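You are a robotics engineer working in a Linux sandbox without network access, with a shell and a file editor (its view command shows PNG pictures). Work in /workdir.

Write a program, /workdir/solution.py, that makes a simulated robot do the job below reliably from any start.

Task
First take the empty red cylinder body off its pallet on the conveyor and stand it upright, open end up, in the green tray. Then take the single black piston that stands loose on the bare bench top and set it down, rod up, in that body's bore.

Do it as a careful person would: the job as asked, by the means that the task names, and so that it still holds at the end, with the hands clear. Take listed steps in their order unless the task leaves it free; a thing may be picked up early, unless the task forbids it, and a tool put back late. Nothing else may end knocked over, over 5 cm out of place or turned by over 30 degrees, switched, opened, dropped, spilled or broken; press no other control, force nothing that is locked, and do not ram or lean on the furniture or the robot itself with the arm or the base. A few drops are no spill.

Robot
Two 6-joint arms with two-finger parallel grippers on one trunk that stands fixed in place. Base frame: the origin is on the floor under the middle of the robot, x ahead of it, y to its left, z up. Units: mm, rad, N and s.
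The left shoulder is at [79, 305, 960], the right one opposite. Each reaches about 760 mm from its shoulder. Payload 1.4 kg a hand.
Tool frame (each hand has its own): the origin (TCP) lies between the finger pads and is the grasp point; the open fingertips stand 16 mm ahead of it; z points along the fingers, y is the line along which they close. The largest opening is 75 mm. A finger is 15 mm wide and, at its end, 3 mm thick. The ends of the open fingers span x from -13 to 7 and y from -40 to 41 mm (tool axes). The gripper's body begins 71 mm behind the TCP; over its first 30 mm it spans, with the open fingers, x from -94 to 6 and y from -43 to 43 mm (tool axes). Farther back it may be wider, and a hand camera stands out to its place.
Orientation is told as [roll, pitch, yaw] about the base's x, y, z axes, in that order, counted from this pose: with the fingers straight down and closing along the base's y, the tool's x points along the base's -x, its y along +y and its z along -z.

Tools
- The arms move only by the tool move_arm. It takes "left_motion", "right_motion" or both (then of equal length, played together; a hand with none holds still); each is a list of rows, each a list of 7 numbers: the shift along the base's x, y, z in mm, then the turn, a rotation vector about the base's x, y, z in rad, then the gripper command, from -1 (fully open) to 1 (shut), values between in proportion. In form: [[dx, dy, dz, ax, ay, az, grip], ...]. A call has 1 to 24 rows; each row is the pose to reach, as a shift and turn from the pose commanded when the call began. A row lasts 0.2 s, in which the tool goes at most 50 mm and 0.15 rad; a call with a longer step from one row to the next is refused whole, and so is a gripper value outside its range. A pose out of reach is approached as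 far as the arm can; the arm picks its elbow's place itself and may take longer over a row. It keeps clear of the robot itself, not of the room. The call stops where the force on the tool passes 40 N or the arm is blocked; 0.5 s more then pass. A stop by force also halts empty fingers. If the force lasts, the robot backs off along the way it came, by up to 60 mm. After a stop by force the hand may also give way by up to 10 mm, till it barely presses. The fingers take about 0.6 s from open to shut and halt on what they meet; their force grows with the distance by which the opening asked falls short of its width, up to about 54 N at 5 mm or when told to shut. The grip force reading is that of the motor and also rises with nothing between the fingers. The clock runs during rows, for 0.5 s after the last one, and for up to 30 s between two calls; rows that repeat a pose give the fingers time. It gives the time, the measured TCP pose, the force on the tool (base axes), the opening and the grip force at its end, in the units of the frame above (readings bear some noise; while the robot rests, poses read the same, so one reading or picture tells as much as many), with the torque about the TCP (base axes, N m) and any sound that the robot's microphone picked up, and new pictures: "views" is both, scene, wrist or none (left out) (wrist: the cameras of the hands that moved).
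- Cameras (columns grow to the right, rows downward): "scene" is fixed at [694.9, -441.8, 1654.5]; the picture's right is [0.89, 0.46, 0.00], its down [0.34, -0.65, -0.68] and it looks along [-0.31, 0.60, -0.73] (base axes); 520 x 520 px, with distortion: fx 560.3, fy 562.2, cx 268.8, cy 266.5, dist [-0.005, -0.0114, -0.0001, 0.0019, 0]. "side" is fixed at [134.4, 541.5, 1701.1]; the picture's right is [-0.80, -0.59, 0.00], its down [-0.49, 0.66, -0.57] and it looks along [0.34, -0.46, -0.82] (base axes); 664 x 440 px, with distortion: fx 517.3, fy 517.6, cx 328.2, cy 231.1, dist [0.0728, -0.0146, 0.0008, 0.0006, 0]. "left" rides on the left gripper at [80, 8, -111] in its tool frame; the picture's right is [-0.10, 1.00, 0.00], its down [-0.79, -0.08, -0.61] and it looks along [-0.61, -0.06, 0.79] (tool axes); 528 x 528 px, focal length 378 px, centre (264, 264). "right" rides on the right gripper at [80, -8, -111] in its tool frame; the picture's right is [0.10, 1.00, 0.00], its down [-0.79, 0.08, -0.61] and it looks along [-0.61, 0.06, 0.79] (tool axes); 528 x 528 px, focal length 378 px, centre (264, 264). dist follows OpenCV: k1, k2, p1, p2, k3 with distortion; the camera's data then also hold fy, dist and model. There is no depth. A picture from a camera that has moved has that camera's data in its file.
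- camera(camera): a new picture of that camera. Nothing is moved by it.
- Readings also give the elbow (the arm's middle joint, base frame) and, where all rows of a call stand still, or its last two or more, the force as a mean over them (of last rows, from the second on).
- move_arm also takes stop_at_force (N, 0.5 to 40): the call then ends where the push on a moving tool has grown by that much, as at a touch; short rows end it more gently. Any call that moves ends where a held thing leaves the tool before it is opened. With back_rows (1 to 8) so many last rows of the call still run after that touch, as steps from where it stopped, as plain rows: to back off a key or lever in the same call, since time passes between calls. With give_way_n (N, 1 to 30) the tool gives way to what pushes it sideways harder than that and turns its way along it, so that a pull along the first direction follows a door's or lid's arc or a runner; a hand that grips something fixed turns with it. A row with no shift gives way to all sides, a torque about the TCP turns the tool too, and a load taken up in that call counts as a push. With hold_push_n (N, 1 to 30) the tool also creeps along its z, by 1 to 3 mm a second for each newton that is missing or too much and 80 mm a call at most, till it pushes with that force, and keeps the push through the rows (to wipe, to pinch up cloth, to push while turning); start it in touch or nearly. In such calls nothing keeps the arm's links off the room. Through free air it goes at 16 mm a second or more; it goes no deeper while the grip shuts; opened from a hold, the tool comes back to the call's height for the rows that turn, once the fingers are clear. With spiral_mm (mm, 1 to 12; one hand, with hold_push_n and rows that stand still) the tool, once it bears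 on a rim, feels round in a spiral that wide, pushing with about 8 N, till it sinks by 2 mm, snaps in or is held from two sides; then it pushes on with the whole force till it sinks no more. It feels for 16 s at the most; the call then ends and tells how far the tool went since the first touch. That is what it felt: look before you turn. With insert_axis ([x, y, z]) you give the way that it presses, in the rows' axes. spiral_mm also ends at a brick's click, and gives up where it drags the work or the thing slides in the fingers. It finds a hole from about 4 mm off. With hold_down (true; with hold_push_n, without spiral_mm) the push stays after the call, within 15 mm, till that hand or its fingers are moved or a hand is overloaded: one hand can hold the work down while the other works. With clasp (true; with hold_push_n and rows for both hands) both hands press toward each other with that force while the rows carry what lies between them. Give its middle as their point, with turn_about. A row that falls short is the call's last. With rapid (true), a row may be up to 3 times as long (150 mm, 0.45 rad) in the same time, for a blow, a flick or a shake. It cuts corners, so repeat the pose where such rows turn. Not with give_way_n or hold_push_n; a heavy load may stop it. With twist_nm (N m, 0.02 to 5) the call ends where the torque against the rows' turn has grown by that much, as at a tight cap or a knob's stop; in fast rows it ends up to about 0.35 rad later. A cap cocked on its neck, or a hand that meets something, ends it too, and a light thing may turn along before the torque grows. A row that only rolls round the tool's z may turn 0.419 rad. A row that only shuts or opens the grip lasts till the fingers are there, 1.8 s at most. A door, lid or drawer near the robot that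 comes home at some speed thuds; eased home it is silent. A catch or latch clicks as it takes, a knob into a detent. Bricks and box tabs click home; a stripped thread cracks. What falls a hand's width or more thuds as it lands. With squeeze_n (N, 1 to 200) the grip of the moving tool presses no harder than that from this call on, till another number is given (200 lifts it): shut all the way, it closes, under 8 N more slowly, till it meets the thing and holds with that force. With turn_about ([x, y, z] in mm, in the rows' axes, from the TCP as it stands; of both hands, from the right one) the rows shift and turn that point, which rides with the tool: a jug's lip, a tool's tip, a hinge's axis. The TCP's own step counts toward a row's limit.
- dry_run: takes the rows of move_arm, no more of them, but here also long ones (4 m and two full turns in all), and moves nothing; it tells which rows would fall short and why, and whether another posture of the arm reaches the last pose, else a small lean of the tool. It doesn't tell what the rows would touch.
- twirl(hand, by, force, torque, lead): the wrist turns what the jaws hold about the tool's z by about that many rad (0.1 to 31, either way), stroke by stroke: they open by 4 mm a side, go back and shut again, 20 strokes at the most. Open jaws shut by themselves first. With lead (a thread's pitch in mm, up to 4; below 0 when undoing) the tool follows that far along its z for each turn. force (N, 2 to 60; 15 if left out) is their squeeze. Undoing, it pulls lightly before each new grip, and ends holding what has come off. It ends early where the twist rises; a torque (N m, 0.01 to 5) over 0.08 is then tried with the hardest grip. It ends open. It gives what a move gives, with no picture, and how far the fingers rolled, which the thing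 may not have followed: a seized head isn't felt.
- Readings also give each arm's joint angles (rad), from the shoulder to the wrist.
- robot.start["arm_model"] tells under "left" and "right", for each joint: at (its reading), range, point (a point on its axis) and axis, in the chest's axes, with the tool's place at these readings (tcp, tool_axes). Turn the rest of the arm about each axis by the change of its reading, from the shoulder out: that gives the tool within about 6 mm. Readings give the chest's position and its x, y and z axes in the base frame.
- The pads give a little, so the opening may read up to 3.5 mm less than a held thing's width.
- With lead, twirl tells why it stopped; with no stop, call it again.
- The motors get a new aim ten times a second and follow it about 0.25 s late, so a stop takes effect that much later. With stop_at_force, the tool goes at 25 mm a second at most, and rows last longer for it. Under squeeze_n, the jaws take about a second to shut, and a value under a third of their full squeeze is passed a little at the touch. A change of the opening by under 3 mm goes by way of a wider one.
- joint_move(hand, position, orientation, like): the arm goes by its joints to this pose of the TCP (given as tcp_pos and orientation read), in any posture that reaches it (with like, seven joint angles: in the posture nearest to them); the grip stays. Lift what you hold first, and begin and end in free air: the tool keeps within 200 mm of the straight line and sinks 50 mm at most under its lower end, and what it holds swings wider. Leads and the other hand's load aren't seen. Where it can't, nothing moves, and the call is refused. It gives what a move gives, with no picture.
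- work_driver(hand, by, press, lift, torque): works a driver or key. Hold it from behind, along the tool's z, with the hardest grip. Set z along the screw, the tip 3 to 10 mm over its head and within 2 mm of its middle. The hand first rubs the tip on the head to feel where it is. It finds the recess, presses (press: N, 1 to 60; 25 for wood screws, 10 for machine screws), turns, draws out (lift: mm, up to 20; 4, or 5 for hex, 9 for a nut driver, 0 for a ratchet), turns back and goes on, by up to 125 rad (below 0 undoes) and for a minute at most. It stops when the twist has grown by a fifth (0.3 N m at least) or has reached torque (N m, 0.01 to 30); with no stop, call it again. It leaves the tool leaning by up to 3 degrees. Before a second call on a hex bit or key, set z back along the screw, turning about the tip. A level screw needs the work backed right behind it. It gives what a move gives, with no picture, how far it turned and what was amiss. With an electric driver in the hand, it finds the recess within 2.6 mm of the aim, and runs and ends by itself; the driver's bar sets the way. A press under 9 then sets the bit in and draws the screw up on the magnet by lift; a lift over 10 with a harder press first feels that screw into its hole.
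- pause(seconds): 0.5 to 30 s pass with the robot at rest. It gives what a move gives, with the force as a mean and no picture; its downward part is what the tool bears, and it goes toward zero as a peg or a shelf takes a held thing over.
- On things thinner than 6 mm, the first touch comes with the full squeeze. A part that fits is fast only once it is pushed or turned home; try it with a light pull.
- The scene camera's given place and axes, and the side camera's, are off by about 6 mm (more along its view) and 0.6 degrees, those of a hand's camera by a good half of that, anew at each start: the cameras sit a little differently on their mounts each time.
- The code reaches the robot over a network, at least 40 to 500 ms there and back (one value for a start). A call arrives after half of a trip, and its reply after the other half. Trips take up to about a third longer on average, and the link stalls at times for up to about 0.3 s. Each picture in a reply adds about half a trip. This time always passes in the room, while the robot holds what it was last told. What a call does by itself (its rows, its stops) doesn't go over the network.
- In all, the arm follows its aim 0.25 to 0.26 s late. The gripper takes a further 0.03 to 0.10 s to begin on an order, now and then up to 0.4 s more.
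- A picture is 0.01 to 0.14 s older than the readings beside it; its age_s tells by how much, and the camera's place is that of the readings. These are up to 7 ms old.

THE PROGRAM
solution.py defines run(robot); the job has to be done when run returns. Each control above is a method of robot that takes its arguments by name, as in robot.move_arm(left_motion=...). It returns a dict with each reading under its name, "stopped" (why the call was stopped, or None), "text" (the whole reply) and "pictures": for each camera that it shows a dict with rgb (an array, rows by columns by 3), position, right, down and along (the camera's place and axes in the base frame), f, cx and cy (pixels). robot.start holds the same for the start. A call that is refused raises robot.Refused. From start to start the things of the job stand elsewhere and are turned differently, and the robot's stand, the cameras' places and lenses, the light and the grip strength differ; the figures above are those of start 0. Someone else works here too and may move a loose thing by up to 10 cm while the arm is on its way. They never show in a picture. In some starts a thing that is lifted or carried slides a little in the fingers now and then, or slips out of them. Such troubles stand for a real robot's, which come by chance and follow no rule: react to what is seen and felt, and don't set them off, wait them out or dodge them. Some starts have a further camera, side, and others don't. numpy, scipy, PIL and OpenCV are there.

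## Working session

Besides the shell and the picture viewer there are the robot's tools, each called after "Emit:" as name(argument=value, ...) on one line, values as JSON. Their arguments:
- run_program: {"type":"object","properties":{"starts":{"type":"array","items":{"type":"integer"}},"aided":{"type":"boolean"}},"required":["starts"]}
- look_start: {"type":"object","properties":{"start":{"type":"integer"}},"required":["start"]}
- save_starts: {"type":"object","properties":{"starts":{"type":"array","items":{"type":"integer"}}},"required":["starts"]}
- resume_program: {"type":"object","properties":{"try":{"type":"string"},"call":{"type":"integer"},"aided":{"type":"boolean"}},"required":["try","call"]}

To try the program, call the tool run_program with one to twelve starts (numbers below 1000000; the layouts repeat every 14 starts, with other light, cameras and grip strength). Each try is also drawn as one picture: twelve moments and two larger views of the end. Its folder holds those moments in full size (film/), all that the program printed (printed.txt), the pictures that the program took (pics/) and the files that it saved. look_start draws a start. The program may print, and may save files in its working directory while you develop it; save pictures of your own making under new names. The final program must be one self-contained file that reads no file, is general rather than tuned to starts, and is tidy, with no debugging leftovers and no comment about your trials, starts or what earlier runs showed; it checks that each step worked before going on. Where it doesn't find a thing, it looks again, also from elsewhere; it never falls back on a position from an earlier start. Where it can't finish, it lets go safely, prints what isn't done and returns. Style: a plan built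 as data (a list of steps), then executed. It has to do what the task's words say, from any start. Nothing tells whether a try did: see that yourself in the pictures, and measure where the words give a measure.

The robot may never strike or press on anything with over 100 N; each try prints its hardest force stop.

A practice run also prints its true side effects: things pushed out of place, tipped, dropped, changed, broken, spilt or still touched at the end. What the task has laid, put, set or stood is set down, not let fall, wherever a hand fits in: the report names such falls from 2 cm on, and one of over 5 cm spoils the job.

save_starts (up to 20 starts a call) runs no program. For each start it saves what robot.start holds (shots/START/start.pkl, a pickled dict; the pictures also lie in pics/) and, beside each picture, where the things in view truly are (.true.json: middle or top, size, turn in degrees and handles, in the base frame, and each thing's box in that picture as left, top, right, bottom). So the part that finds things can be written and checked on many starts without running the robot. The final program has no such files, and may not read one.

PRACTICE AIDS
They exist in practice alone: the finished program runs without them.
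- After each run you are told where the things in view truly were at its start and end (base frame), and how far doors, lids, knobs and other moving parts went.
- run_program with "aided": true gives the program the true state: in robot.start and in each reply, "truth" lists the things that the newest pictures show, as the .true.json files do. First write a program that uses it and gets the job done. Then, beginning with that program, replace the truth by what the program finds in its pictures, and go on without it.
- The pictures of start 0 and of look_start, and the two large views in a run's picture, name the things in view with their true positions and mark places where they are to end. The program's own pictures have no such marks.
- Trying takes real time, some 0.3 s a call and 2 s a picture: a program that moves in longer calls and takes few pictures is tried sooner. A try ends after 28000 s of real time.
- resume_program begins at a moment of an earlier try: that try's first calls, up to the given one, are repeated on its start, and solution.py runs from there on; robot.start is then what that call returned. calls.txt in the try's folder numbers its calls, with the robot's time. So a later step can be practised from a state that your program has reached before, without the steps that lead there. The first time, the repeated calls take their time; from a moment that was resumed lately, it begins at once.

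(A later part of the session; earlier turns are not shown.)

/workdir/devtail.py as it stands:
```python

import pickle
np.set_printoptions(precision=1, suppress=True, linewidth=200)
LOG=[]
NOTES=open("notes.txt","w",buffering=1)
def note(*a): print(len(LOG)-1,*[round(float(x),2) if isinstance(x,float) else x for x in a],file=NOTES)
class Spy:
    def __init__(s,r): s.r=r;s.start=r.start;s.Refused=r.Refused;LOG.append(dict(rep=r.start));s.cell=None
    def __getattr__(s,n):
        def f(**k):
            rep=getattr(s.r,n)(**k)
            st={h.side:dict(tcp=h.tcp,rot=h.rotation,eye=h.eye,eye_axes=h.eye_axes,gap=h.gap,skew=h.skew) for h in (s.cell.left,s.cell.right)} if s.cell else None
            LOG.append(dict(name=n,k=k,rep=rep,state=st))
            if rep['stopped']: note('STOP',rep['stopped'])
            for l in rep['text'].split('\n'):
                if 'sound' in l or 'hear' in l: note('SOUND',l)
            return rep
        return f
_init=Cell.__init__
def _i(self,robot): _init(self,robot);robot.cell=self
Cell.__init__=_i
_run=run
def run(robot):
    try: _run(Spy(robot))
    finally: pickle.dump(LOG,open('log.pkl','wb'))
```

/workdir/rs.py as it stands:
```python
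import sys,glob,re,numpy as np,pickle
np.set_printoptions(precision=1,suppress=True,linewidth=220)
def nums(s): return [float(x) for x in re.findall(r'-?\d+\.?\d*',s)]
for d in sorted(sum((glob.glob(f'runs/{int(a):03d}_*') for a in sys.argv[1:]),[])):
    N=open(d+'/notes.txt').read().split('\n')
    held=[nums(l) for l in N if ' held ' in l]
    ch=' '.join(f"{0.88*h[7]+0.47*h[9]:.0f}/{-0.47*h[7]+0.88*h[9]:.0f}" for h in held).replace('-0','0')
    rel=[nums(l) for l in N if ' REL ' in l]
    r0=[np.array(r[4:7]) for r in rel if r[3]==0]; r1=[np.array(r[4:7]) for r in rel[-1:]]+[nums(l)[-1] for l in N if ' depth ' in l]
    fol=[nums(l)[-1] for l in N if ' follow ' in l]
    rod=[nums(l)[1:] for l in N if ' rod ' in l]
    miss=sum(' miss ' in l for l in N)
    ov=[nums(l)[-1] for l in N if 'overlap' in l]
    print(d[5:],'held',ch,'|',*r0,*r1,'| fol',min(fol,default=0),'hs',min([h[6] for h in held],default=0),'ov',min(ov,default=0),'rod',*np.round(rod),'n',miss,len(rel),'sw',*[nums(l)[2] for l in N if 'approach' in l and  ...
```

```bash
cd /workdir && wc -l src/*.py devtail.py && cat build.sh && cat src/50_steps.py
```

```text
  141 src/10_base.py
  267 src/20_shapes.py
  258 src/30_hand.py
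  111 src/40_cell.py
  281 src/50_steps.py
   25 devtail.py
 1083 total
cd /workdir && cat src/[1-8]*.py devtail.py > solution.py && python3 -m py_compile solution.py


# How each part is held: the tool's point that goes to its axis, how high up, and the fingers' gaps.
Grip = namedtuple("Grip", "pinch height approach closing gaps opening")
GRIPS = {"body": Grip(np.array([0.0, 0.0, 7.0]), 18.5, FULL_GAP, (50, 44, 0), (34.0, 42.0), (38, 42, 46, 56)),
         "piston": Grip(np.array([0.0, 0.0, 12.0]), 14.5, 30.0, (18, 14, 10, 0), (3.5, 9.0), (3.5, 7.0, 10.5))}
FINGER_TOE = np.array([6.3, 0.0, 15.0])
ENTRY_LEAN = 0.38


def survey(cell, name):
    thing = cell.overview(name, cell.robot.start["pictures"])
    if thing is None:
        cell.park()
        thing = cell.overview(name)
    if thing is None:
        raise Setback(f"the {name} was not found")
    cell.things[name] = thing


def has_load(hand):
    low, high = GRIPS[hand.load].gaps
    return low < hand.gap < high


def check_load(hand):
    """Make sure that the load is still held, and see how it now sits in the fingers."""
    if not has_load(hand):
        raise Setback(f"the {hand.load} is not in the fingers")
    view, held = hand.look(), hand.to_base(hand.held)
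    for reach in (6, 24):
        if hand.load == "body":
            seen = fit_body(view, held.foot, held.axes, 2 * reach, 0.1, hand.finger_hulls(view), True)
        else:
            seen = fit_piston(view, held.foot, held.axes, [reach, reach / 2, 3, 2, 2], 3, 0.04, hand.finger_hulls(view))
        seen = hand.to_local(seen)
        note("held", seen.foot, np.degrees(np.arcsin(seen.axes[:2, 2])), seen.support, "change", seen.foot - hand.held.foot)  # DEV
        if seen.support > (0.6 if hand.load == "body" else 0.78):
            hand.held = seen
            return


def upright_tilt(hand):
    """The tilt of the hand at which its load stands upright."""
    return float(np.arctan2(-hand.held.axes[0, 2], -hand.held.axes[2, 2]))


def over_tray(points, tray, margin):
    offset = (points - tray.foot) @ tray.axes
    return np.all(np.abs(offset[..., :2]) < TRAY_HALF + margin, axis=-1)


def choose_approach(cell, hand, name, least, most):
    """Swing the hand so that the tray is clear of the fingers, the camera and its line of sight; give the tilt."""
    grip, foot, tray, options = GRIPS[name], cell.things[name].foot, cell.things["tray"], []
    for swing in (0.0, 0.3, -0.3, 0.6, -0.6, 0.9, -0.9):
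        hand.swing = swing
        try:
            tilt = hand.working_tilt(foot + UP * grip.height, grip.pinch, least, most)
        except Setback:
            continue
        tcp, rotation = hand.pose(foot + UP * grip.height, tilt, grip.pinch)
        eye, wide = tcp + rotation @ hand.eye, rotation[:, 1] * grip.approach / 2
        points = np.vstack([np.linspace(foot, eye, 12), np.linspace(tcp - wide, tcp + wide, 6)])
        camera = eye - UP * 25 + np.outer([-1, 0, 1], 12 * rotation[:, 1])
        faults = [np.sum(over_tray(part, tray, 10) & (part[:, 2] < min(foot[2], tray.foot[2]) + 28)) for part in (points, camera)]
        options.append((faults[0] + 3 * faults[1] + 30 * max(tilt - most, 0) + abs(swing), swing, tilt))
        if options[-1][0] < 0.3:
            break
    if not options:
        raise Setback(f"the {name} is out of reach")
    note("approach", np.round(min(options), 2).tolist())  # DEV
    _, hand.swing, tilt = min(options)
    return tilt


def pick_up(cell, hand, name, tilt):
    """Bring the open fingers round a standing thing, shut them and lift it."""
    grip, thing = GRIPS[name], cell.things[name]
    for up in (28, 12, 0, 0, 0, 0, 0, 0):
        place = thing.foot + UP * (grip.height + up) - hand.outward(thing.foot) * 0.6 * up
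        hand.move(hand.reach(place, grip.pinch, tilt, 0.5), stride=12)
        thing = cell.follow(hand, name)
        miss = hand.place(grip.pinch) - thing.foot - UP * grip.height
        note("miss", miss)  # DEV
        if np.abs(miss).max() < 2.3:
            break
    else:
        raise Setback(f"the fingers did not settle round the {name}")
    hand.load, hand.held = name, hand.to_local(thing)
    hand.grip(*grip.closing)
    hand.held = hand.to_local(thing)
    hand.held.foot[1] = 0.0
    if not has_load(hand):
        raise Setback(f"the fingers missed the {name}")
    hand.rise(15, stride=5)
    check_load(hand)


def set_down(hand, place, check=lambda: None):
    """Lower the load till it is felt to stand, let go and draw back."""
    for up in (70, 30, 8):
        check_load(hand)
        tilt = hand.least_tilt(place + UP * 10, hand.held.foot, min(upright_tilt(hand), 0.8), 0.55)
        goal = place + UP * BODY_RADIUS * np.sin(abs(upright_tilt(hand) - tilt))
        hand.move(hand.reach(goal + UP * up, hand.held.foot, tilt, 0.4), stride=15)
        check()
    for down in range(0, 40, 4):
        hand.move(hand.reach(goal - UP * down, hand.held.foot, tilt, 0.4), stride=4, free=False)
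        if hand.place(hand.held.foot)[2] > goal[2] - down + 4.5:
            break
    else:
        raise Setback(f"the {hand.load} was not felt to stand")
    hand.cell.things[hand.load] = hand.to_base(hand.held)
    hand.look()  # DEV
    hand.grip(*GRIPS[hand.load].opening)
    hand.look()  # DEV
    hand.load = None
    hand.rise(50)


def take_body(cell, name):
    hand = cell.hand_for(cell.things[name].foot, cell.things["tray"].foot)
    cell.park(but=hand)
    body = cell.spot(hand, name, 125.0, 0.4, cell.ceiling, GRIPS[name].approach)
    on_pallet = body.foot[2] > cell.things["tray"].foot[2] + 150
    pick_up(cell, hand, name, choose_approach(cell, hand, name, 0.45, 1.0 if on_pallet else 0.8))


def place_body(cell, name):
    hand = cell.holder(name)
    tray = cell.spot(hand, "tray", 190.0, 0.25, cell.ceiling)
    set_down(hand, tray.foot + UP * TRAY_FLOOR, lambda: cell.check_tray(hand))


def take_piston(cell, name):
    body = cell.things["body"]
    hand = cell.hand_for(cell.things[name].foot, body.foot)
    cell.park(but=hand)
    cell.spot(hand, name, 125.0, 0.2, opening=GRIPS[name].approach)
    entry_tilt = hand.least_tilt(body.foot + UP * 50, GRIPS[name].pinch, 0.15, 0.9)
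    pick_up(cell, hand, name, choose_approach(cell, hand, name, min(entry_tilt + ENTRY_LEAN, 0.78), 0.78))


def steer_piston(cell, hand, offset, lean, stride):
    """Take the piston's foot to an offset (outward, left, up) from the bore's mouth; give the offset seen."""
    mouth = cell.things["body"].foot + UP * TUBE_HEIGHT
    outward = hand.outward(mouth)
    frame = np.array([outward, np.cross(UP, outward), UP])
    tilt = hand.least_tilt(mouth, hand.held.foot, np.clip(upright_tilt(hand) - lean, 0.05, 0.75))
    hand.move(hand.reach(mouth + offset @ frame, hand.held.foot, tilt, 0.5), stride=stride, free=offset[2] > 4)
    cell.follow(hand, "body")
    seen = frame @ (hand.place(hand.held.foot) - cell.things["body"].foot - UP * TUBE_HEIGHT)
    note("REL", np.round(offset).tolist(), seen, "drag", frame @ (cell.things["body"].foot + UP * TUBE_HEIGHT - mouth))  # DEV
    return seen


def insert_piston(cell, name):
    """Slip the leaning head in edge first, along the camera's line of sight, then stand it up and let go."""
    hand = cell.holder(name)
    cell.spot(hand, "body", 100.0, 0.3)
    steer_piston(cell, hand, (-5, 0, 30), ENTRY_LEAN, 15)
    check_load(hand)
    for _ in range(4):
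        steer_piston(cell, hand, (-8, 0, 10), ENTRY_LEAN, 10)
        out, left, up = steer_piston(cell, hand, (-3.5, 0, 5), ENTRY_LEAN, 2)
        if abs(left) < 1.3 and abs(out + up - 1.5) < 2.5:
            break
    steer_piston(cell, hand, (1, 0, 0), ENTRY_LEAN, 2)
    if steer_piston(cell, hand, (2.5, 0, -6), ENTRY_LEAN, 2)[2] > -5:
        if steer_piston(cell, hand, (1, 0, -9), ENTRY_LEAN, 2)[2] > -3:
            raise Setback("the piston caught on the rim")
    # The fingertips stay above the bore, where they would wedge as they open.
    depth = (FINGER_TOE - hand.held.foot) @ hand.held.axes[:, 2] - 1.5
    if steer_piston(cell, hand, (0, 0, -max(depth, 6.5)), 0.05, 12)[2] > -3.5:
        raise Setback("the piston did not enter the bore")
    note("depth", float(depth))  # DEV
    for _ in range(3):
        body = cell.things["body"]
        hand.grip(*GRIPS[name].opening)
        hand.load = None
        hand.rise(9, stride=4)
        if cell.follow(hand, "body").foot[2] < body.foot[2] + 4:
            hand.rise(25)
            return
        hand.rise(-7, stride=4)
        hand.grip(0)
        hand.rise(4, stride=2)
        cell.follow(hand, "body")
    raise Setback("the fingers did not come free of the body")


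def inspect(cell, name):
    """See from above that the body stands in the tray and, once it is due, the piston in the body."""
    hand = min(cell.hands, key=lambda hand: length(hand.tcp - cell.things["body"].foot))
    cell.stage["body"] = SEEN
    body = cell.spot(hand, "body", 170.0, 0.25)
    tray = cell.things["tray"] = cell.find("tray", hand.look(), hand) or cell.things["tray"]
    note("in tray", (body.foot - tray.foot) @ tray.axes)  # DEV
    if not over_tray(body.foot, tray, -8) or abs(body.foot[2] - tray.foot[2]) > 25:
        raise Setback("the body does not stand in the tray")
    cell.stage["body"] = IN_PLACE
    if name == "piston" and not piston_is_seated(hand.look(), body):
        cell.stage[name] = SEEN
        raise Setback("the piston is not in the bore")


def clear_hands(cell, name):
    cell.park()


def back_off(cell):
    """After a setback: note what was lost, and lift the hands off the work."""
    for hand in cell.hands:
        name = hand.load
        if name:
            hand.grip(0)
            cell.stage[name] = HELD if has_load(hand) else LET_GO
        if name and not has_load(hand):
            below = np.append(hand.place(hand.held.foot)[:2], cell.things["tray"].foot[2])
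            if length((below - cell.things[name].foot)[:2]) > 40:
                cell.things[name] = Thing(below, np.eye(3), 0.0)
            hand.load = None
            hand.grip(min(hand.gap + 8, FULL_GAP))
        if hand.tcp[2] < cell.ceiling - 20:
            hand.rise(45)


def let_go(cell):
    """Put whatever is held back where it came from, and draw the hands clear."""
    for hand in cell.hands:
        if hand.load:
            place = cell.things[hand.load].foot
            hand.travel(hand.reach(place + UP * 70, hand.held.foot, 0.3, 0.5), cell.ceiling)
            set_down(hand, place)
    cell.park()


Step = namedtuple("Step", "goal action thing stage")
PLAN = [
    Step("find the green tray", survey, "tray", SEEN),
    Step("find the red body", survey, "body", SEEN),
    Step("take the body", take_body, "body", HELD),
    Step("stand the body in the tray", place_body, "body", LET_GO),
    Step("see the body stand in the tray", inspect, "body", IN_PLACE),
    Step("find the loose piston", survey, "piston", SEEN),
    Step("take the piston", take_piston, "piston", HELD),
    Step("set the piston into the bore", insert_piston, "piston", LET_GO),
    Step("see the piston stand in the bore", inspect, "piston", IN_PLACE),
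    Step("draw the hands clear", clear_hands, "piston", CLEAR),
]
MAX_SETBACKS = 6


def attempt(goal, action, cell, *arguments):
    note("STEP", goal)  # DEV
    try:
        action(cell, *arguments)
        return True
    except (Setback, cell.robot.Refused) as trouble:
        print(f"Could not {goal}: {trouble}.")
        note("SETBACK", trouble)  # DEV
        return False


def run(robot):
    """Always do the first step of the plan whose result does not hold yet."""
    cell, setbacks, due = Cell(robot), 0, PLAN
    while due and setbacks < MAX_SETBACKS:
        step = due[0]
        if attempt(step.goal, step.action, cell, step.thing):
            cell.stage[step.thing] = step.stage
        else:
            setbacks += 1
            attempt("back off", back_off, cell)
        due = [step for step in PLAN if cell.stage[step.thing] < step.stage]
    if due:
        attempt("let go", let_go, cell)
        print("Not done: " + "; ".join(step.goal for step in due) + ".")
    else:
        print("Done.")
```

```bash
cd /workdir && cat src/40_cell.py && cat devtail.py && python3 rs.py 13
```

```text
UNSEEN, SEEN, HELD, LET_GO, IN_PLACE, CLEAR = range(6)


class Cell:
    """The robot with all that it has found out so far."""

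    def __init__(self, robot):
        self.robot = robot
        pictures = robot.start["pictures"]
        self.gains = {name: white_gains(picture) for name, picture in pictures.items()}
        self.fixed = [name for name in ("scene", "side") if name in pictures]
        self.hands = self.left, self.right = Hand(self, "left"), Hand(self, "right")
        self.things = {}
        self.ceiling = self.left.chain.points[1, 2] + 80.0
        self.stage = dict.fromkeys(("tray", "body", "piston"), UNSEEN)

    def view(self, name, picture=None):
        picture = picture or self.robot.camera(camera=name)["pictures"][name]
        return View(picture, self.gains[name])

    def span(self, hand, place):
        return length((place - hand.chain.points[0])[:2])

    def hand_for(self, *places):
        return min(self.hands, key=lambda hand: (hand.load is not None, max(self.span(hand, place) for place in places)))

    def holder(self, name):
        return next((hand for hand in self.hands if hand.load == name), None)

    def find(self, name, view, hand=None):
        """The best match for a thing in a picture, or None."""
        hidden, lean = (hand.hulls(view), 0.05) if hand else ((), 0.008)
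        if name == "tray":
            found, least = find_trays(view, lean=0.6 * lean), 0.55
        elif name == "body":
            found, least = find_bodies(view, lean=lean, hidden=hidden), 0.7 if hand else 0.6
        else:
            tray = self.things["tray"]
            found, least = find_pistons(view, tray.foot[2], rise=10 if hand else 3, lean=lean, hidden=hidden), 0.78 if hand else 0.85
            found = [piston for piston in found if length(piston.foot - tray.foot) < 450]
        note("find", name, [(t.foot, round(float(t.support), 2)) for t in found[:3]])  # DEV
        for thing in found:
            in_reach = min(self.span(hand, thing.foot) for hand in self.hands) < 775
            if thing.support > least and in_reach and thing.foot[0] > 200 and 720 < thing.foot[2] < 1100:
                return thing
        return None

    def overview(self, name, pictures={}):
        found = [self.find(name, self.view(camera, pictures.get(camera))) for camera in self.fixed]
        return max(filter(None, found), key=lambda thing: thing.support, default=None)

    def park(self, but=None):
        for hand in self.hands:
            shoulder = hand.chain.points[1]
            place = np.array([shoulder[0] + 250, 1.25 * shoulder[1], self.ceiling])
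            if hand is not but and length(hand.tcp - place) > 30:
                hand.swing = 0.0
                hand.travel(hand.reach(place, np.zeros(3), 0.35))

    def leads(self, name):
        """Places to look for a thing: where it was, where the fixed cameras see it, and round about."""
        last = self.things[name].foot
        yield last
        yield last + [-30, 0, 90]
        self.park()
        seen = self.overview(name)
        if seen:
            yield seen.foot
        for shift in ([-80, -80, 120], [-80, 80, 120], [50, -80, 120]):
            yield last + shift

    def spot(self, hand, name, distance, tilt, height=0.0, opening=None):
        """Bring the hand's camera over a thing and find it from there."""
        hand.swing = 0.0
        for place in self.leads(name):
            for _ in range(3):
                hand.travel(hand.reach(place, np.array([-15.0, 0.0, distance]), tilt), height, opening)
                thing = self.find(name, hand.look(), hand)
                if thing is None:
                    break
                if length((thing.foot - place)[:2]) < 35:
                    self.things[name] = hand.level_by(thing, 0.012 if name == "body" else 0.02)
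                    return self.things[name]
                place, height = thing.foot, 0.0
        raise Setback(f"the {name} was not found")

    def follow(self, hand, name):
        """Measure a nearby thing again, which should be where it was."""
        view, thing = hand.look(), self.things[name]
        if name == "body":
            seen = fit_body(view, thing.foot, np.eye(3), 24, 0.02, hand.hulls(view))
        else:
            seen = fit_piston(view, thing.foot, np.eye(3), [12, 6, 3, 2, 2], 5, 0.02, hand.hulls(view))
        note("follow", name, seen.foot - thing.foot, seen.support)  # DEV
        if seen.support < 0.55 or length(seen.foot - thing.foot) > 15:
            raise Setback(f"the {name} is no longer where it was")
        self.things[name] = hand.level_by(seen, 0.02)
        return self.things[name]

    def check_tray(self, hand):
        """From close by the tray outgrows the picture, so only see that its green is where it should be."""
        view, tray = hand.look(), self.things["tray"]
        grid = np.argwhere(np.ones(np.array(view.grey.shape) // 6))[:, ::-1] * 6
        grid = grid[outside(hand.hulls(view), grid) > 4]
        green = colour_mask(view, 1, 1.05)[grid[:, 1], grid[:, 0]]
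        expected = outside([hull(view.project(tray_points(tray.foot, tray.axes)))], grid) < 0
        note("tray overlap", np.sum(green & expected) / np.sum(green | expected))  # DEV
        if np.sum(green & expected) < 0.6 * np.sum(green | expected):
            raise Setback("the tray is no longer where it was")

import pickle
np.set_printoptions(precision=1, suppress=True, linewidth=200)
LOG=[]
NOTES=open("notes.txt","w",buffering=1)
def note(*a): print(len(LOG)-1,*[round(float(x),2) if isinstance(x,float) else x for x in a],file=NOTES)
class Spy:
    def __init__(s,r): s.r=r;s.start=r.start;s.Refused=r.Refused;LOG.append(dict(rep=r.start));s.cell=None
    def __getattr__(s,n):
        def f(**k):
            rep=getattr(s.r,n)(**k)
            st={h.side:dict(tcp=h.tcp,rot=h.rotation,eye=h.eye,eye_axes=h.eye_axes,gap=h.gap,skew=h.skew) for h in (s.cell.left,s.cell.right)} if s.cell else None
            LOG.append(dict(name=n,k=k,rep=rep,state=st))
            if rep['stopped']: note('STOP',rep['stopped'])
            for l in rep['text'].split('\n'):
                if 'sound' in l or 'hear' in l: note('SOUND',l)
            return rep
        return f
_init=Cell.__init__
def _i(self,robot): _init(self,robot);robot.cell=self
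Cell.__init__=_i
_run=run
def run(robot):
    try: _run(Spy(robot))
    finally: pickle.dump(LOG,open('log.pkl','wb'))
013_start100 held -1/3 0/-3 0/2 0/0 0/-1 0/-1 | [ 0.5  0.2 -1.1] [ 0.  -0.3 -7.8] 5.31 | fol 0.83 hs 0.88 ov 0.89 rod [ 1. 39. 80.] n 7 6 sw
013_start105 held 0/-1 0/-1 0/-2 0/1 0/-1 0/0 | [-0.  -0.8  0.1] [ 0.5  0.3 -5.7] 7.99 | fol 0.01 hs 0.73 ov 0.91 rod [ 5. 48. 96.] n 6 8 sw
013_start200 held 0/3 0/-4 0/-1 0/0 0/-2 0/2 | [ 0.4 -1.2  0.5] [ 3.7  0.8 -3.7] 4.55 | fol 0.78 hs 0.64 ov 0.78 rod [  5.  44. 102.] n 6 8 sw
013_start201 held -1/0 0/-2 -1/1 0/-1 0/-1 0/-1 | [1.9 0.2 0.5] [ 0.8  0.5 -6.9] 5.48 | fol 0.8 hs 0.85 ov 0.91 rod [ 2. 36. 90.] n 7 7 sw
013_start202 held -1/2 0/-4 0/-1 1/1 0/-1 0/0 | [ 0.7 -0.3 -0.3] [ 0.9  0.3 -5.4] 6.52 | fol 0.01 hs 0.69 ov 0.84 rod [ 2. 39. 86.] n 6 13 sw 0.3
013_start203 held 1/1 0/0 0/0 0/-2 -1/0 0/0 | [0.5 0.4 0. ] [ 0.5 -0.4 -7.9] 8.38 | fol 0.82 hs 0.74 ov 0.92 rod [  5.  52. 106.] n 7 6 sw
013_start204 held -4/1 1/-4 -1/1 0/0 0/-1 0/-1 | [ 1.1  0.2 -0.3] [ 1.   0.3 -6. ] 6.64 | fol 0.77 hs 0.84 ov 0.92 rod [  5.  63. 120.] n 6 7 sw
013_start205 held 0/-1 0/1 0/-2 0/1 0/-1 0/-2 | [-0.  -0.5 -0.2] [ 0.2  0.  -4.9] 6.81 | fol 0.89 hs 0.76 ov 0.78 rod [ 5. 49. 96.] n 6 6 sw
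013_start206 held 0/3 -1/-4 0/0 0/2 0/-1 0/0 | [1.1 0.1 0.9] [-0.3  0.2 -6.8] 7.83 | fol 0.81 hs 0.92 ov 0.87 rod [ 4. 42. 81.] n 6 9 sw
013_start207 held 0/0 0/-1 0/0 0/-2 0/-1 0/0 | [-0.3 -0.5  1.5] [ 0.2 -0.2 -5.9] 7.19 | fol 0.74 hs 0.8 ov 0.79 rod [  3.  53. 114.] n 6 8 sw
013_start208 held 1/0 -1/-4 0/1 0/1 -1/-1 0/1 | [ 2.1 -0.1 -0.2] [ 1.7  0.3 -4.1] 7.42 | fol 0.0 hs 0.84 ov 0.74 rod [ 1. 42. 89.] n 7 10 sw
013_start210 held 0/-1 0/0 0/0 0/0 0/-1 0/0 | [0.8 0.2 1.2] [-1.  -0.1 -5.9] 8.08 | fol 0.19 hs 0.78 ov 0.91 rod [ 5. 47. 98.] n 7 10 sw
```

```bash
cd /workdir && cat src/10_base.py src/20_shapes.py
```

```text
"""Stand the red cylinder body in the green tray, then set the loose piston into its bore.

The arm readings are some millimetres and degrees off, so every close move is steered by the
hand camera: known shapes are fitted to the picture and compared with the fingertips.
"""
from collections import namedtuple

import cv2
import numpy as np
from scipy import ndimage
from scipy.optimize import least_squares
from scipy.spatial.transform import Rotation

UP = np.array([0.0, 0.0, 1.0])
FINGERS_DOWN = np.diag([-1.0, 1.0, -1.0])


def turn(vector):
    return cv2.Rodrigues(np.asarray(vector, float))[0]


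def turn_vector(matrix):
    return Rotation.from_matrix(matrix).as_rotvec()


def unit(vector):
    return vector / np.maximum(np.linalg.norm(vector, axis=-1, keepdims=True), 1e-9)


def length(vector):
    return float(np.linalg.norm(vector))


def white_gains(picture):
    """The gains that make the room's greys grey."""
    rgb = cv2.blur(np.asarray(picture["rgb"], np.float32), (3, 3)).reshape(-1, 3) + 1
    usable = rgb[rgb.max(axis=1) <= max(245, np.percentile(rgb.max(axis=1), 10))]
    return np.median(usable[:, 1:2] / usable, axis=0)


class View:
    """A white-balanced picture with its camera."""

    def __init__(self, picture, gains=None):
        raw = np.asarray(picture["rgb"], np.float32)
        gains = white_gains(picture) if gains is None else gains  # DEV
        rgb = raw * np.float32(gains)
        self.rgb = np.where(raw > 245, np.maximum(rgb, np.median(rgb, axis=2, keepdims=True)), rgb)
        self.origin = np.array(picture["position"], float)
        self.axes = np.array([picture["right"], picture["down"], picture["along"]], float).T
        self.focal = np.array([picture["f"], picture.get("fy", picture["f"])], float)
        self.centre = np.array([picture["cx"], picture["cy"]], float) - 0.5
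        self.dist = np.array(picture.get("dist", np.zeros(5)), float)
        self.grey = self.rgb @ np.float32([0.3, 0.59, 0.11])

    def distort(self, xy):
        k1, k2, p1, p2, k3 = self.dist
        x, y = xy[..., 0], xy[..., 1]
        r = x * x + y * y
        gain = 1 + r * (k1 + r * (k2 + r * k3))
        return np.stack([x * gain + 2 * p1 * x * y + p2 * (r + 2 * x * x),
                         y * gain + 2 * p2 * x * y + p1 * (r + 2 * y * y)], -1)

    def pixels(self, local):
        xy = local[..., :2] / np.maximum(local[..., 2:], 1.0)
        return (self.distort(xy) if self.dist.any() else xy) * self.focal + self.centre

    def project(self, points):
        return self.pixels((points - self.origin) @ self.axes)

    def ray(self, pixels):
        seen = (np.asarray(pixels, float) - self.centre) / self.focal
        xy = seen
        for _ in range(5):
            xy = xy + seen - self.distort(xy)
        return unit(np.concatenate([xy, np.ones_like(xy[..., :1])], -1) @ self.axes.T)

    def on_level(self, pixels, height):
        ray = self.ray(pixels)
        return self.origin + ray * (height - self.origin[2]) / np.minimum(ray[..., 2:], -1e-3)

    def shows(self, pixels, margin=0):
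        size = np.array(self.grey.shape[::-1]) - 1
        return np.all((pixels >= margin) & (pixels <= size - margin), axis=-1)


def sample(image, pixels):
    return ndimage.map_coordinates(image, [pixels[..., 1], pixels[..., 0]], order=1, mode="nearest")


Curve = namedtuple("Curve", "pixels image seen ridge", defaults=(True, False))
Fit = namedtuple("Fit", "x support")


def find_edges(curve, reach, least):
    """Look across a curve for the nearest clear rise of its image, from its left to its right."""
    along = unit(np.gradient(curve.pixels, axis=0))
    normal = np.stack([-along[:, 1], along[:, 0]], -1)
    offsets = np.arange(-reach - 0.5, reach + 0.51, 0.5)
    spots = curve.pixels[:, None] + offsets[:, None] * normal[:, None]
    if curve.ridge:
        side = curve.ridge * normal[:, None]
        response = (sample(curve.image, spots - 0.4 * side) - sample(curve.image, spots - 1.6 * side)
                    + sample(curve.image, spots + 0.4 * side) - sample(curve.image, spots + 1.6 * side)) / 2
    else:
        response = sample(curve.image, spots + normal[:, None]) - sample(curve.image, spots - normal[:, None])
    before, middle, after = response[:, :-2], response[:, 1:-1], response[:, 2:]
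    peaks = middle * ((middle >= before) & (middle > after))
    best = np.argmax(peaks * np.exp(-0.7 * (offsets[1:-1] / reach) ** 2), axis=1)
    before, middle, after, peaks = (a[np.arange(len(best)), best] for a in (before, middle, after, peaks))
    shift = offsets[best + 1] + 0.25 * (after - before) / np.maximum(2 * middle - before - after, 1e-6)
    inside = np.all((curve.pixels > 2) & (curve.pixels < np.array(curve.image.shape[::-1]) - 3), axis=1)
    seen = inside & curve.seen
    return normal, np.where(seen & (peaks > least), shift, np.nan), seen


def fit_outline(outline, start, spread, reaches, prior=None, least=6.0):
    """Move a model's curves onto the picture's edges; the last parameter is the edges' bloom in px."""
    spread = np.append(spread, 0.25)
    prior = np.append(start if prior is None else prior, 0.0)
    x = np.append(start, 0.0)
    for reach in reaches:
        curves = outline(x[:-1])
        normal, shift, seen = map(np.concatenate, zip(*(find_edges(c, reach, least) for c in curves)))
        blooms = np.concatenate([np.full(len(c.pixels), float(not c.ridge)) for c in curves])
        pixels = np.concatenate([c.pixels for c in curves])
        columns = []
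        for step in np.diag(spread[:-1] * 1e-3):
            moved = np.concatenate([c.pixels for c in outline(x[:-1] + step)])
            columns.append(np.sum((moved - pixels) * normal, axis=1) * 1e3)
        found = np.isfinite(shift)
        slope = np.column_stack(columns + [blooms * spread[-1]])[found]
        miss = (shift - blooms * x[-1])[found]
        change = np.zeros(len(x))
        for scale in (reach, 0.5 * reach, 0.3 * reach, 0.25 * reach):
            weight = 1 / (1 + ((miss - slope @ change) / scale) ** 2) ** 2 / (0.2 + 0.02 * reach ** 2)
            change = np.linalg.solve((slope.T * weight) @ slope + np.eye(len(x)),
                                     (slope.T * weight) @ miss + (prior - x) / spread)
        x = x + change * spread
    fit_outline.last = (pixels, pixels + normal * shift[:, None], x[-1], miss - slope @ change)  # DEV
    return Fit(x[:-1], np.sum(np.abs(miss - slope @ change) < 0.8) / max(seen.sum(), 0.3 * len(seen)))


# The shapes of the parts, in mm.
BODY_RADIUS, BODY_HEIGHT, BODY_WALL = 20.0, 25.0, 3.0
RIM_RADIUS, TUBE_RADIUS, TUBE_HEIGHT, BORE_FLOOR = 19.5, 11.1, 22.0, 3.0
HEAD_RADIUS, HEAD_HEIGHT, ROD_RADIUS, PISTON_HEIGHT = 9.25, 3.2, 3.8, 22.5
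TRAY_HALF, TRAY_HEIGHT, TRAY_FLOOR, TRAY_CORNER, TRAY_TAPER = np.array([60.0, 55.0]), 25.0, 3.0, 7.0, 3.0
FINGER_OUTLINE = np.array([[6.3, 14.7, -30.0], [6.3, 7.4, -12.7], [6.3, 2.6, 14.2],
                           [6.3, 0.0, 14.05], [-6.1, 0.0, 14.5], [-32.65, 0.0, -22.0]])

Thing = namedtuple("Thing", "foot axes support")


def leaning(lean, axes=np.eye(3)):
    return axes @ turn([lean[0], lean[1], 0.0])


class Lathe:
    """Outlines of a round thing; angle 0 faces the camera."""

    def __init__(self, view, foot, axes):
        self.view, self.foot, self.axis = view, foot, axes[:, 2]
        self.eye_height = (view.origin - foot) @ self.axis
        toward = view.origin - foot - self.eye_height * self.axis
        self.eye_range = max(length(toward), 1e-6)
        self.front = toward / self.eye_range
        self.side = np.cross(self.axis, self.front)

    def limb(self, radius):
        return np.arccos(min(radius / self.eye_range, 0.95))

    def points(self, radius, height, angle):
        height, angle = (np.asarray(a, float)[..., None] for a in (height, angle))
        return self.foot + height * self.axis + radius * (np.cos(angle) * self.front + np.sin(angle) * self.side)

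    def pixels(self, radius, height, angle):
        return self.view.project(self.points(radius, height, angle))

    def near_arc(self, radius, height, count):
        return self.pixels(radius, height, np.linspace(-0.95, 0.95, count) * self.limb(radius))

    def far_arc(self, radius, height, count):
        return self.pixels(radius, height, np.pi + np.linspace(-0.95, 0.95, count) * (np.pi - self.limb(radius)))

    def flanks(self, radius, low, high, count):
        heights = np.linspace(low, high, count)
        return [self.pixels(radius, heights, self.limb(radius)), self.pixels(radius, heights[::-1], -self.limb(radius))]

    def hull(self, radius, low, high):
        return hull(self.pixels(radius, np.repeat([low, high], 24), np.arange(48) * np.pi / 12))


def hull(pixels):
    return cv2.convexHull(np.asarray(pixels, np.float32))[:, 0].astype(float)


def outside(polygons, pixels):
    """How far each pixel lies outside the nearest of some convex polygons."""
    nearest = np.full(pixels.shape[:-1], np.inf)
    for polygon in polygons:
        normal = unit(np.roll(polygon, -1, axis=0) - polygon)[:, ::-1] * [1, -1]
        nearest = np.minimum(nearest, np.max(pixels @ normal.T - np.sum(polygon * normal, axis=1), axis=-1))
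    return nearest


def smooth(image):
    return cv2.GaussianBlur(image, (0, 0), 0.7)


def colour_mask(view, channel, ratio):
    rgb = smooth(view.rgb)
    rest = np.delete(rgb, channel, axis=2).max(axis=2)
    return rgb[..., channel] > ratio * rest + 6


def red_mask(view):
    return colour_mask(view, 0, 1.4)


def blobs(mask, least):
    """The pixels (column, row) of each connected patch, the largest first."""
    labels, _ = ndimage.label(mask)
    found = [np.argwhere(labels[box] == k + 1)[:, ::-1] + [box[1].start, box[0].start]
             for k, box in enumerate(ndimage.find_objects(labels))]
    return sorted((pixels.astype(float) for pixels in found if len(pixels) >= least), key=len, reverse=True)


def width_range(view, pixels, width):
    """The middle of an upright round thing of this width that covers these pixels."""
    rays = view.ray(hull(pixels))
    across = unit(np.cross(rays.mean(axis=0), UP))
    rising = unit(np.cross(across, rays.mean(axis=0)))
    middle = unit(rays.mean(axis=0))
    middle = unit(middle + sum(way * ((rays @ way).max() + (rays @ way).min()) / 2 for way in (across, rising)))
    return view.origin + middle * width / (np.ptp(rays @ across) + 0.5 / view.focal[0])


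def fit_body(view, foot, axes, reach, lean, hidden=(), foot_shows=False):
    """Fit the body's silhouette to the red patch, then all its edges to the picture."""
    bright = smooth(view.grey)
    dark = -bright
    ring = np.linspace(0, 2 * np.pi, 48, endpoint=False)

    def outline(x, not_red, details):
        body = Lathe(view, x[:3], leaning(x[3:], axes))
        above = body.eye_height - BODY_HEIGHT
        top = body.far_arc(BODY_RADIUS, BODY_HEIGHT, 30) if above > 0 else body.near_arc(RIM_RADIUS, BODY_HEIGHT, 30)[::-1]
        curves = [Curve(top, not_red), Curve(body.near_arc(BODY_RADIUS, 0.0, 24), not_red, foot_shows)]
        curves += [Curve(flank, not_red) for flank in body.flanks(BODY_RADIUS, 2 if foot_shows else 8, BODY_HEIGHT - 2, 12)]
        if details:
            tube = body.pixels(TUBE_RADIUS, TUBE_HEIGHT, ring)
            mouth = body.hull(BODY_RADIUS - BODY_WALL - 1.5, BODY_HEIGHT, BODY_HEIGHT)
            curves += [Curve(body.near_arc(RIM_RADIUS, BODY_HEIGHT, 24), dark),
                       Curve(tube, bright, outside([mouth], tube) < 0, max(1.3, view.focal[0] / length(foot - view.origin)))]
        return [c._replace(seen=c.seen & (outside(hidden, c.pixels) > 3)) for c in curves]

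    start, spread, lathe = np.append(foot, [0, 0]), [30, 30, 30, lean, lean], Lathe(view, foot, axes)
    patch, tint = smooth(-100 * np.float32(red_mask(view))), smooth(view.rgb[..., 1] - view.rgb[..., 0])
    from_above = lathe.eye_height - BODY_HEIGHT > 0.2 * lathe.eye_range
    fit = fit_outline(lambda x: outline(x, patch, False), start, spread, [reach, 0.5 * reach + 1, 3])
    fit = fit_outline(lambda x: outline(x, tint, from_above), fit.x, spread, [3, 3, 2, 2], start, 4.0)
    return Thing(fit.x[:3], leaning(fit.x[3:], axes), fit.support)


def find_bodies(view, lean=0.01, hidden=()):
    found = []
    for pixels in blobs(red_mask(view), 80)[:6]:
        foot = width_range(view, pixels, 2 * BODY_RADIUS) - UP * 0.55 * BODY_HEIGHT
        found.append(fit_body(view, foot, np.eye(3), 2 + np.sqrt(len(pixels)) / 8, lean, hidden))
    return sorted(found, key=lambda body: -body.support)


def tray_points(foot, axes):
    angle = (np.arange(24) + 0.5) * np.pi / 12
    way = np.column_stack([np.cos(angle), np.sin(angle)])
    rings = [np.column_stack([np.sign(way) * (TRAY_HALF - TRAY_CORNER - inset) + TRAY_CORNER * way, np.full(24, height)])
             for height, inset in ((TRAY_HEIGHT, 0.0), (0.0, TRAY_TAPER))]
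    return foot + np.vstack(rings) @ axes.T


def fit_tray(view, pixels, axes, lean):
    """Match the tray's convex outline to a green patch, which may be partly covered."""
    angle = np.arange(48) * np.pi / 24
    ways = np.stack([np.cos(angle), np.sin(angle)])
    border = hull(pixels)
    area = cv2.contourArea(np.float32(border))
    extent = (border @ ways).max(axis=0) + 0.4
    slack = np.sqrt(area) / 100

    def misfit(x, covered):
        shape = view.project(tray_points(x[:3], leaning(x[4:], axes) @ turn(UP * x[3])))
        over = ((shape @ ways).max(axis=0) - extent) / slack
        if covered:
            over = np.where(over > 0, np.sqrt(np.log1p(over ** 2)), over)
        return np.append(over, x[4:] / lean)

    foot = view.origin + view.ray(border.mean(axis=0)) * view.focal[0] * np.sqrt(4 * TRAY_HALF.prod() / area)
    fits = []
    for yaw in np.arange(4) * np.pi / 4:
        x = np.append(foot - UP * TRAY_HEIGHT / 2, [yaw, 0, 0])
        for covered in (False, True):
            fit = least_squares(misfit, x, args=(covered,), x_scale=[10, 10, 10, 0.1, 0.1, 0.1], ftol=1e-4, max_nfev=30)
            x = fit.x
        fits.append(fit)
    best = min(fits, key=lambda fit: fit.cost)
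    x = best.x
    return Thing(x[:3], leaning(x[4:], axes) @ turn(UP * x[3]), min(len(pixels) / area, 1.0) / (1 + best.cost / 100))


def find_trays(view, axes=np.eye(3), lean=0.005):
    rgb = smooth(view.rgb)
    green = rgb[..., 1] - (rgb[..., 0] + rgb[..., 2]) / 2
    mask = colour_mask(view, 1, 1.05) & (green > 0.45 * cv2.dilate(green, np.ones((7, 7), np.uint8)))
    patches = blobs(mask, 600)[:4]
    found = [fit_tray(view, pixels, axes, lean) for pixels in patches if len(pixels) > 0.2 * len(patches[0])]
    return sorted(found, key=lambda tray: -tray.support)


def piston_hulls(view, piston):
    lathe = Lathe(view, piston.foot, piston.axes)
    return [lathe.hull(HEAD_RADIUS, 0.0, HEAD_HEIGHT), lathe.hull(ROD_RADIUS, HEAD_HEIGHT, PISTON_HEIGHT)]


def piston_curves(view, foot, axes, image, hidden):
    piston = Lathe(view, foot, axes)
    head, rod = piston_hulls(view, Thing(foot, axes, 0))
    parts = [(piston.near_arc(HEAD_RADIUS, 0.0, 24), [], True),
             (piston.far_arc(HEAD_RADIUS, HEAD_HEIGHT, 24), [rod], piston.eye_height > 0.3 * piston.eye_range)]
    parts += [(flank, [], True) for flank in piston.flanks(HEAD_RADIUS, 0.3, HEAD_HEIGHT - 0.3, 3)]
    parts += [(piston.far_arc(ROD_RADIUS, PISTON_HEIGHT, 10), [head], True)]
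    parts += [(flank, [head], True) for flank in piston.flanks(ROD_RADIUS, HEAD_HEIGHT + 3, PISTON_HEIGHT - 1, 10)]
    return [Curve(pixels, image, shows & (outside(behind, pixels) > 1.5) & (outside(hidden, pixels) > 3))
            for pixels, behind, shows in parts]


def fit_piston(view, foot, axes, reaches, rise, lean, hidden=()):
    rgb = smooth(view.rgb)
    bright = rgb[..., :2].max(axis=2) + 1.5 * np.abs(rgb[..., 0] - rgb[..., 1])
    fit = fit_outline(lambda x: piston_curves(view, x[:3], leaning(x[3:], axes), bright, hidden),
                      np.append(foot, [0, 0]), [30, 30, rise, lean, lean], reaches)
    return Thing(fit.x[:3], leaning(fit.x[3:], axes), fit.support)


def piston_likeness(view, piston, hidden=()):
    """The share of the head's or the rod's outline, whichever is less, along which black meets a lighter ground."""
    grey = smooth(view.grey)
    step = max(1.6, 1.3 * view.focal[0] / length(piston.foot - view.origin))
    shares = []
    for curve in piston_curves(view, piston.foot, piston.axes, grey, hidden):
        normal = unit(np.gradient(curve.pixels, axis=0))[:, ::-1] * [-step, step]
        inner, outer, beyond = (sample(grey, curve.pixels + k * normal) for k in (-1, 1, 2.2))
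        shares.append(np.clip(np.log(np.minimum(outer, beyond) / (inner + 3) + 1e-3) / 0.6, 0, 1)[curve.seen & view.shows(curve.pixels)])
    head, rod = np.concatenate(shares[:4]), np.concatenate(shares[4:])
    if len(head) < 20:
        return 0.0
    return float(min(head.mean(), (rod.sum() + 2) / (len(rod) + 2)))


def bareness(view, place, hidden):
    """How far the ground round a place is of one light grey."""
    angle, radius = np.meshgrid(np.arange(24) * np.pi / 12, [17, 21, 25, 29])
    ring = view.project(place + np.stack([radius * np.cos(angle), radius * np.sin(angle), 0 * angle], -1).reshape(-1, 3))
    ground = sample(smooth(view.grey), ring[view.shows(ring) & (outside(hidden, ring) > 2)])
    if len(ground) < 20 or np.percentile(ground, 70) < 0.7 * np.median(view.grey):
        return 0.0
    return min(np.mean(np.abs(ground / np.percentile(ground, 70) - 1) < 0.14) / 0.6, 1.0)


def dark_patches(view, bench):
    """The places on the bench of dark patches that have about a piston's size."""
    span = int(1.3 * 2 * HEAD_RADIUS * view.focal[0] / max(view.origin[2] - bench, 150.0)) * 2 + 1
    grey = smooth(view.grey)
    ground = cv2.morphologyEx(grey, cv2.MORPH_CLOSE, np.ones((span, span), np.uint8))
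    thin = max(span // 20, 1)
    grey = cv2.morphologyEx(grey, cv2.MORPH_CLOSE, cv2.getStructuringElement(cv2.MORPH_ELLIPSE, (2 * thin + 1,) * 2))
    places = []
    for level in (0.5, 0.35, 0.25):
        for pixels in blobs(grey < level * ground, 25):
            middle = width_range(view, pixels, 2 * HEAD_RADIUS)
            place = view.on_level(view.project(middle), bench + 8.0)
            distance = length(place - view.origin)
            area = len(pixels) * (distance / view.focal[0]) ** 2 * (unit(place - view.origin) @ view.axes[:, 2]) ** 3
            if 0.7 < length(middle - view.origin) / distance < 1.45 and 120 < area < 600:
                if all(length(place - other) > 5 for other in places):
                    places.append(place)
    return places


def find_pistons(view, bench, rise=3.0, lean=0.01, hidden=()):
    """Standing pistons at about the bench's height, the most likely first."""
    found = []
    for place in dark_patches(view, bench):
        size = max(1.4 * view.focal[0] / length(place - view.origin), 1.0)
        piston = fit_piston(view, place - 8.0 * UP, np.eye(3), [3 * size, 2 * size, 1 + size, 2, 2], rise, lean, hidden)
        bare = bareness(view, piston.foot, [*hidden, *piston_hulls(view, piston)])
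        found.append(piston._replace(support=(piston.support + piston_likeness(view, piston, hidden) + bare) / 3))
    return sorted(found, key=lambda piston: -piston.support)


def piston_is_seated(view, body):
    """Whether a black rod ends in the middle of the body's mouth, with red beside it and beyond it."""
    lathe, tint = Lathe(view, body.foot, body.axes), smooth(view.rgb[..., 0] - view.rgb[..., 1])
    rod, beside, beyond = (np.median([sample(tint, lathe.pixels(offset, BODY_HEIGHT + rise + np.arange(5), np.pi / 2))
                                      for offset in offsets])
                           for offsets, rise in (((-1.5, 0, 1.5), -4), ((-8, -6.5, 6.5, 8), -4), ((-1.5, 0, 1.5), 10)))
    note("rod", float(rod), float(beside), float(beyond))  # DEV
    return min(beside, beyond) > 2 * max(rod, 4)
```

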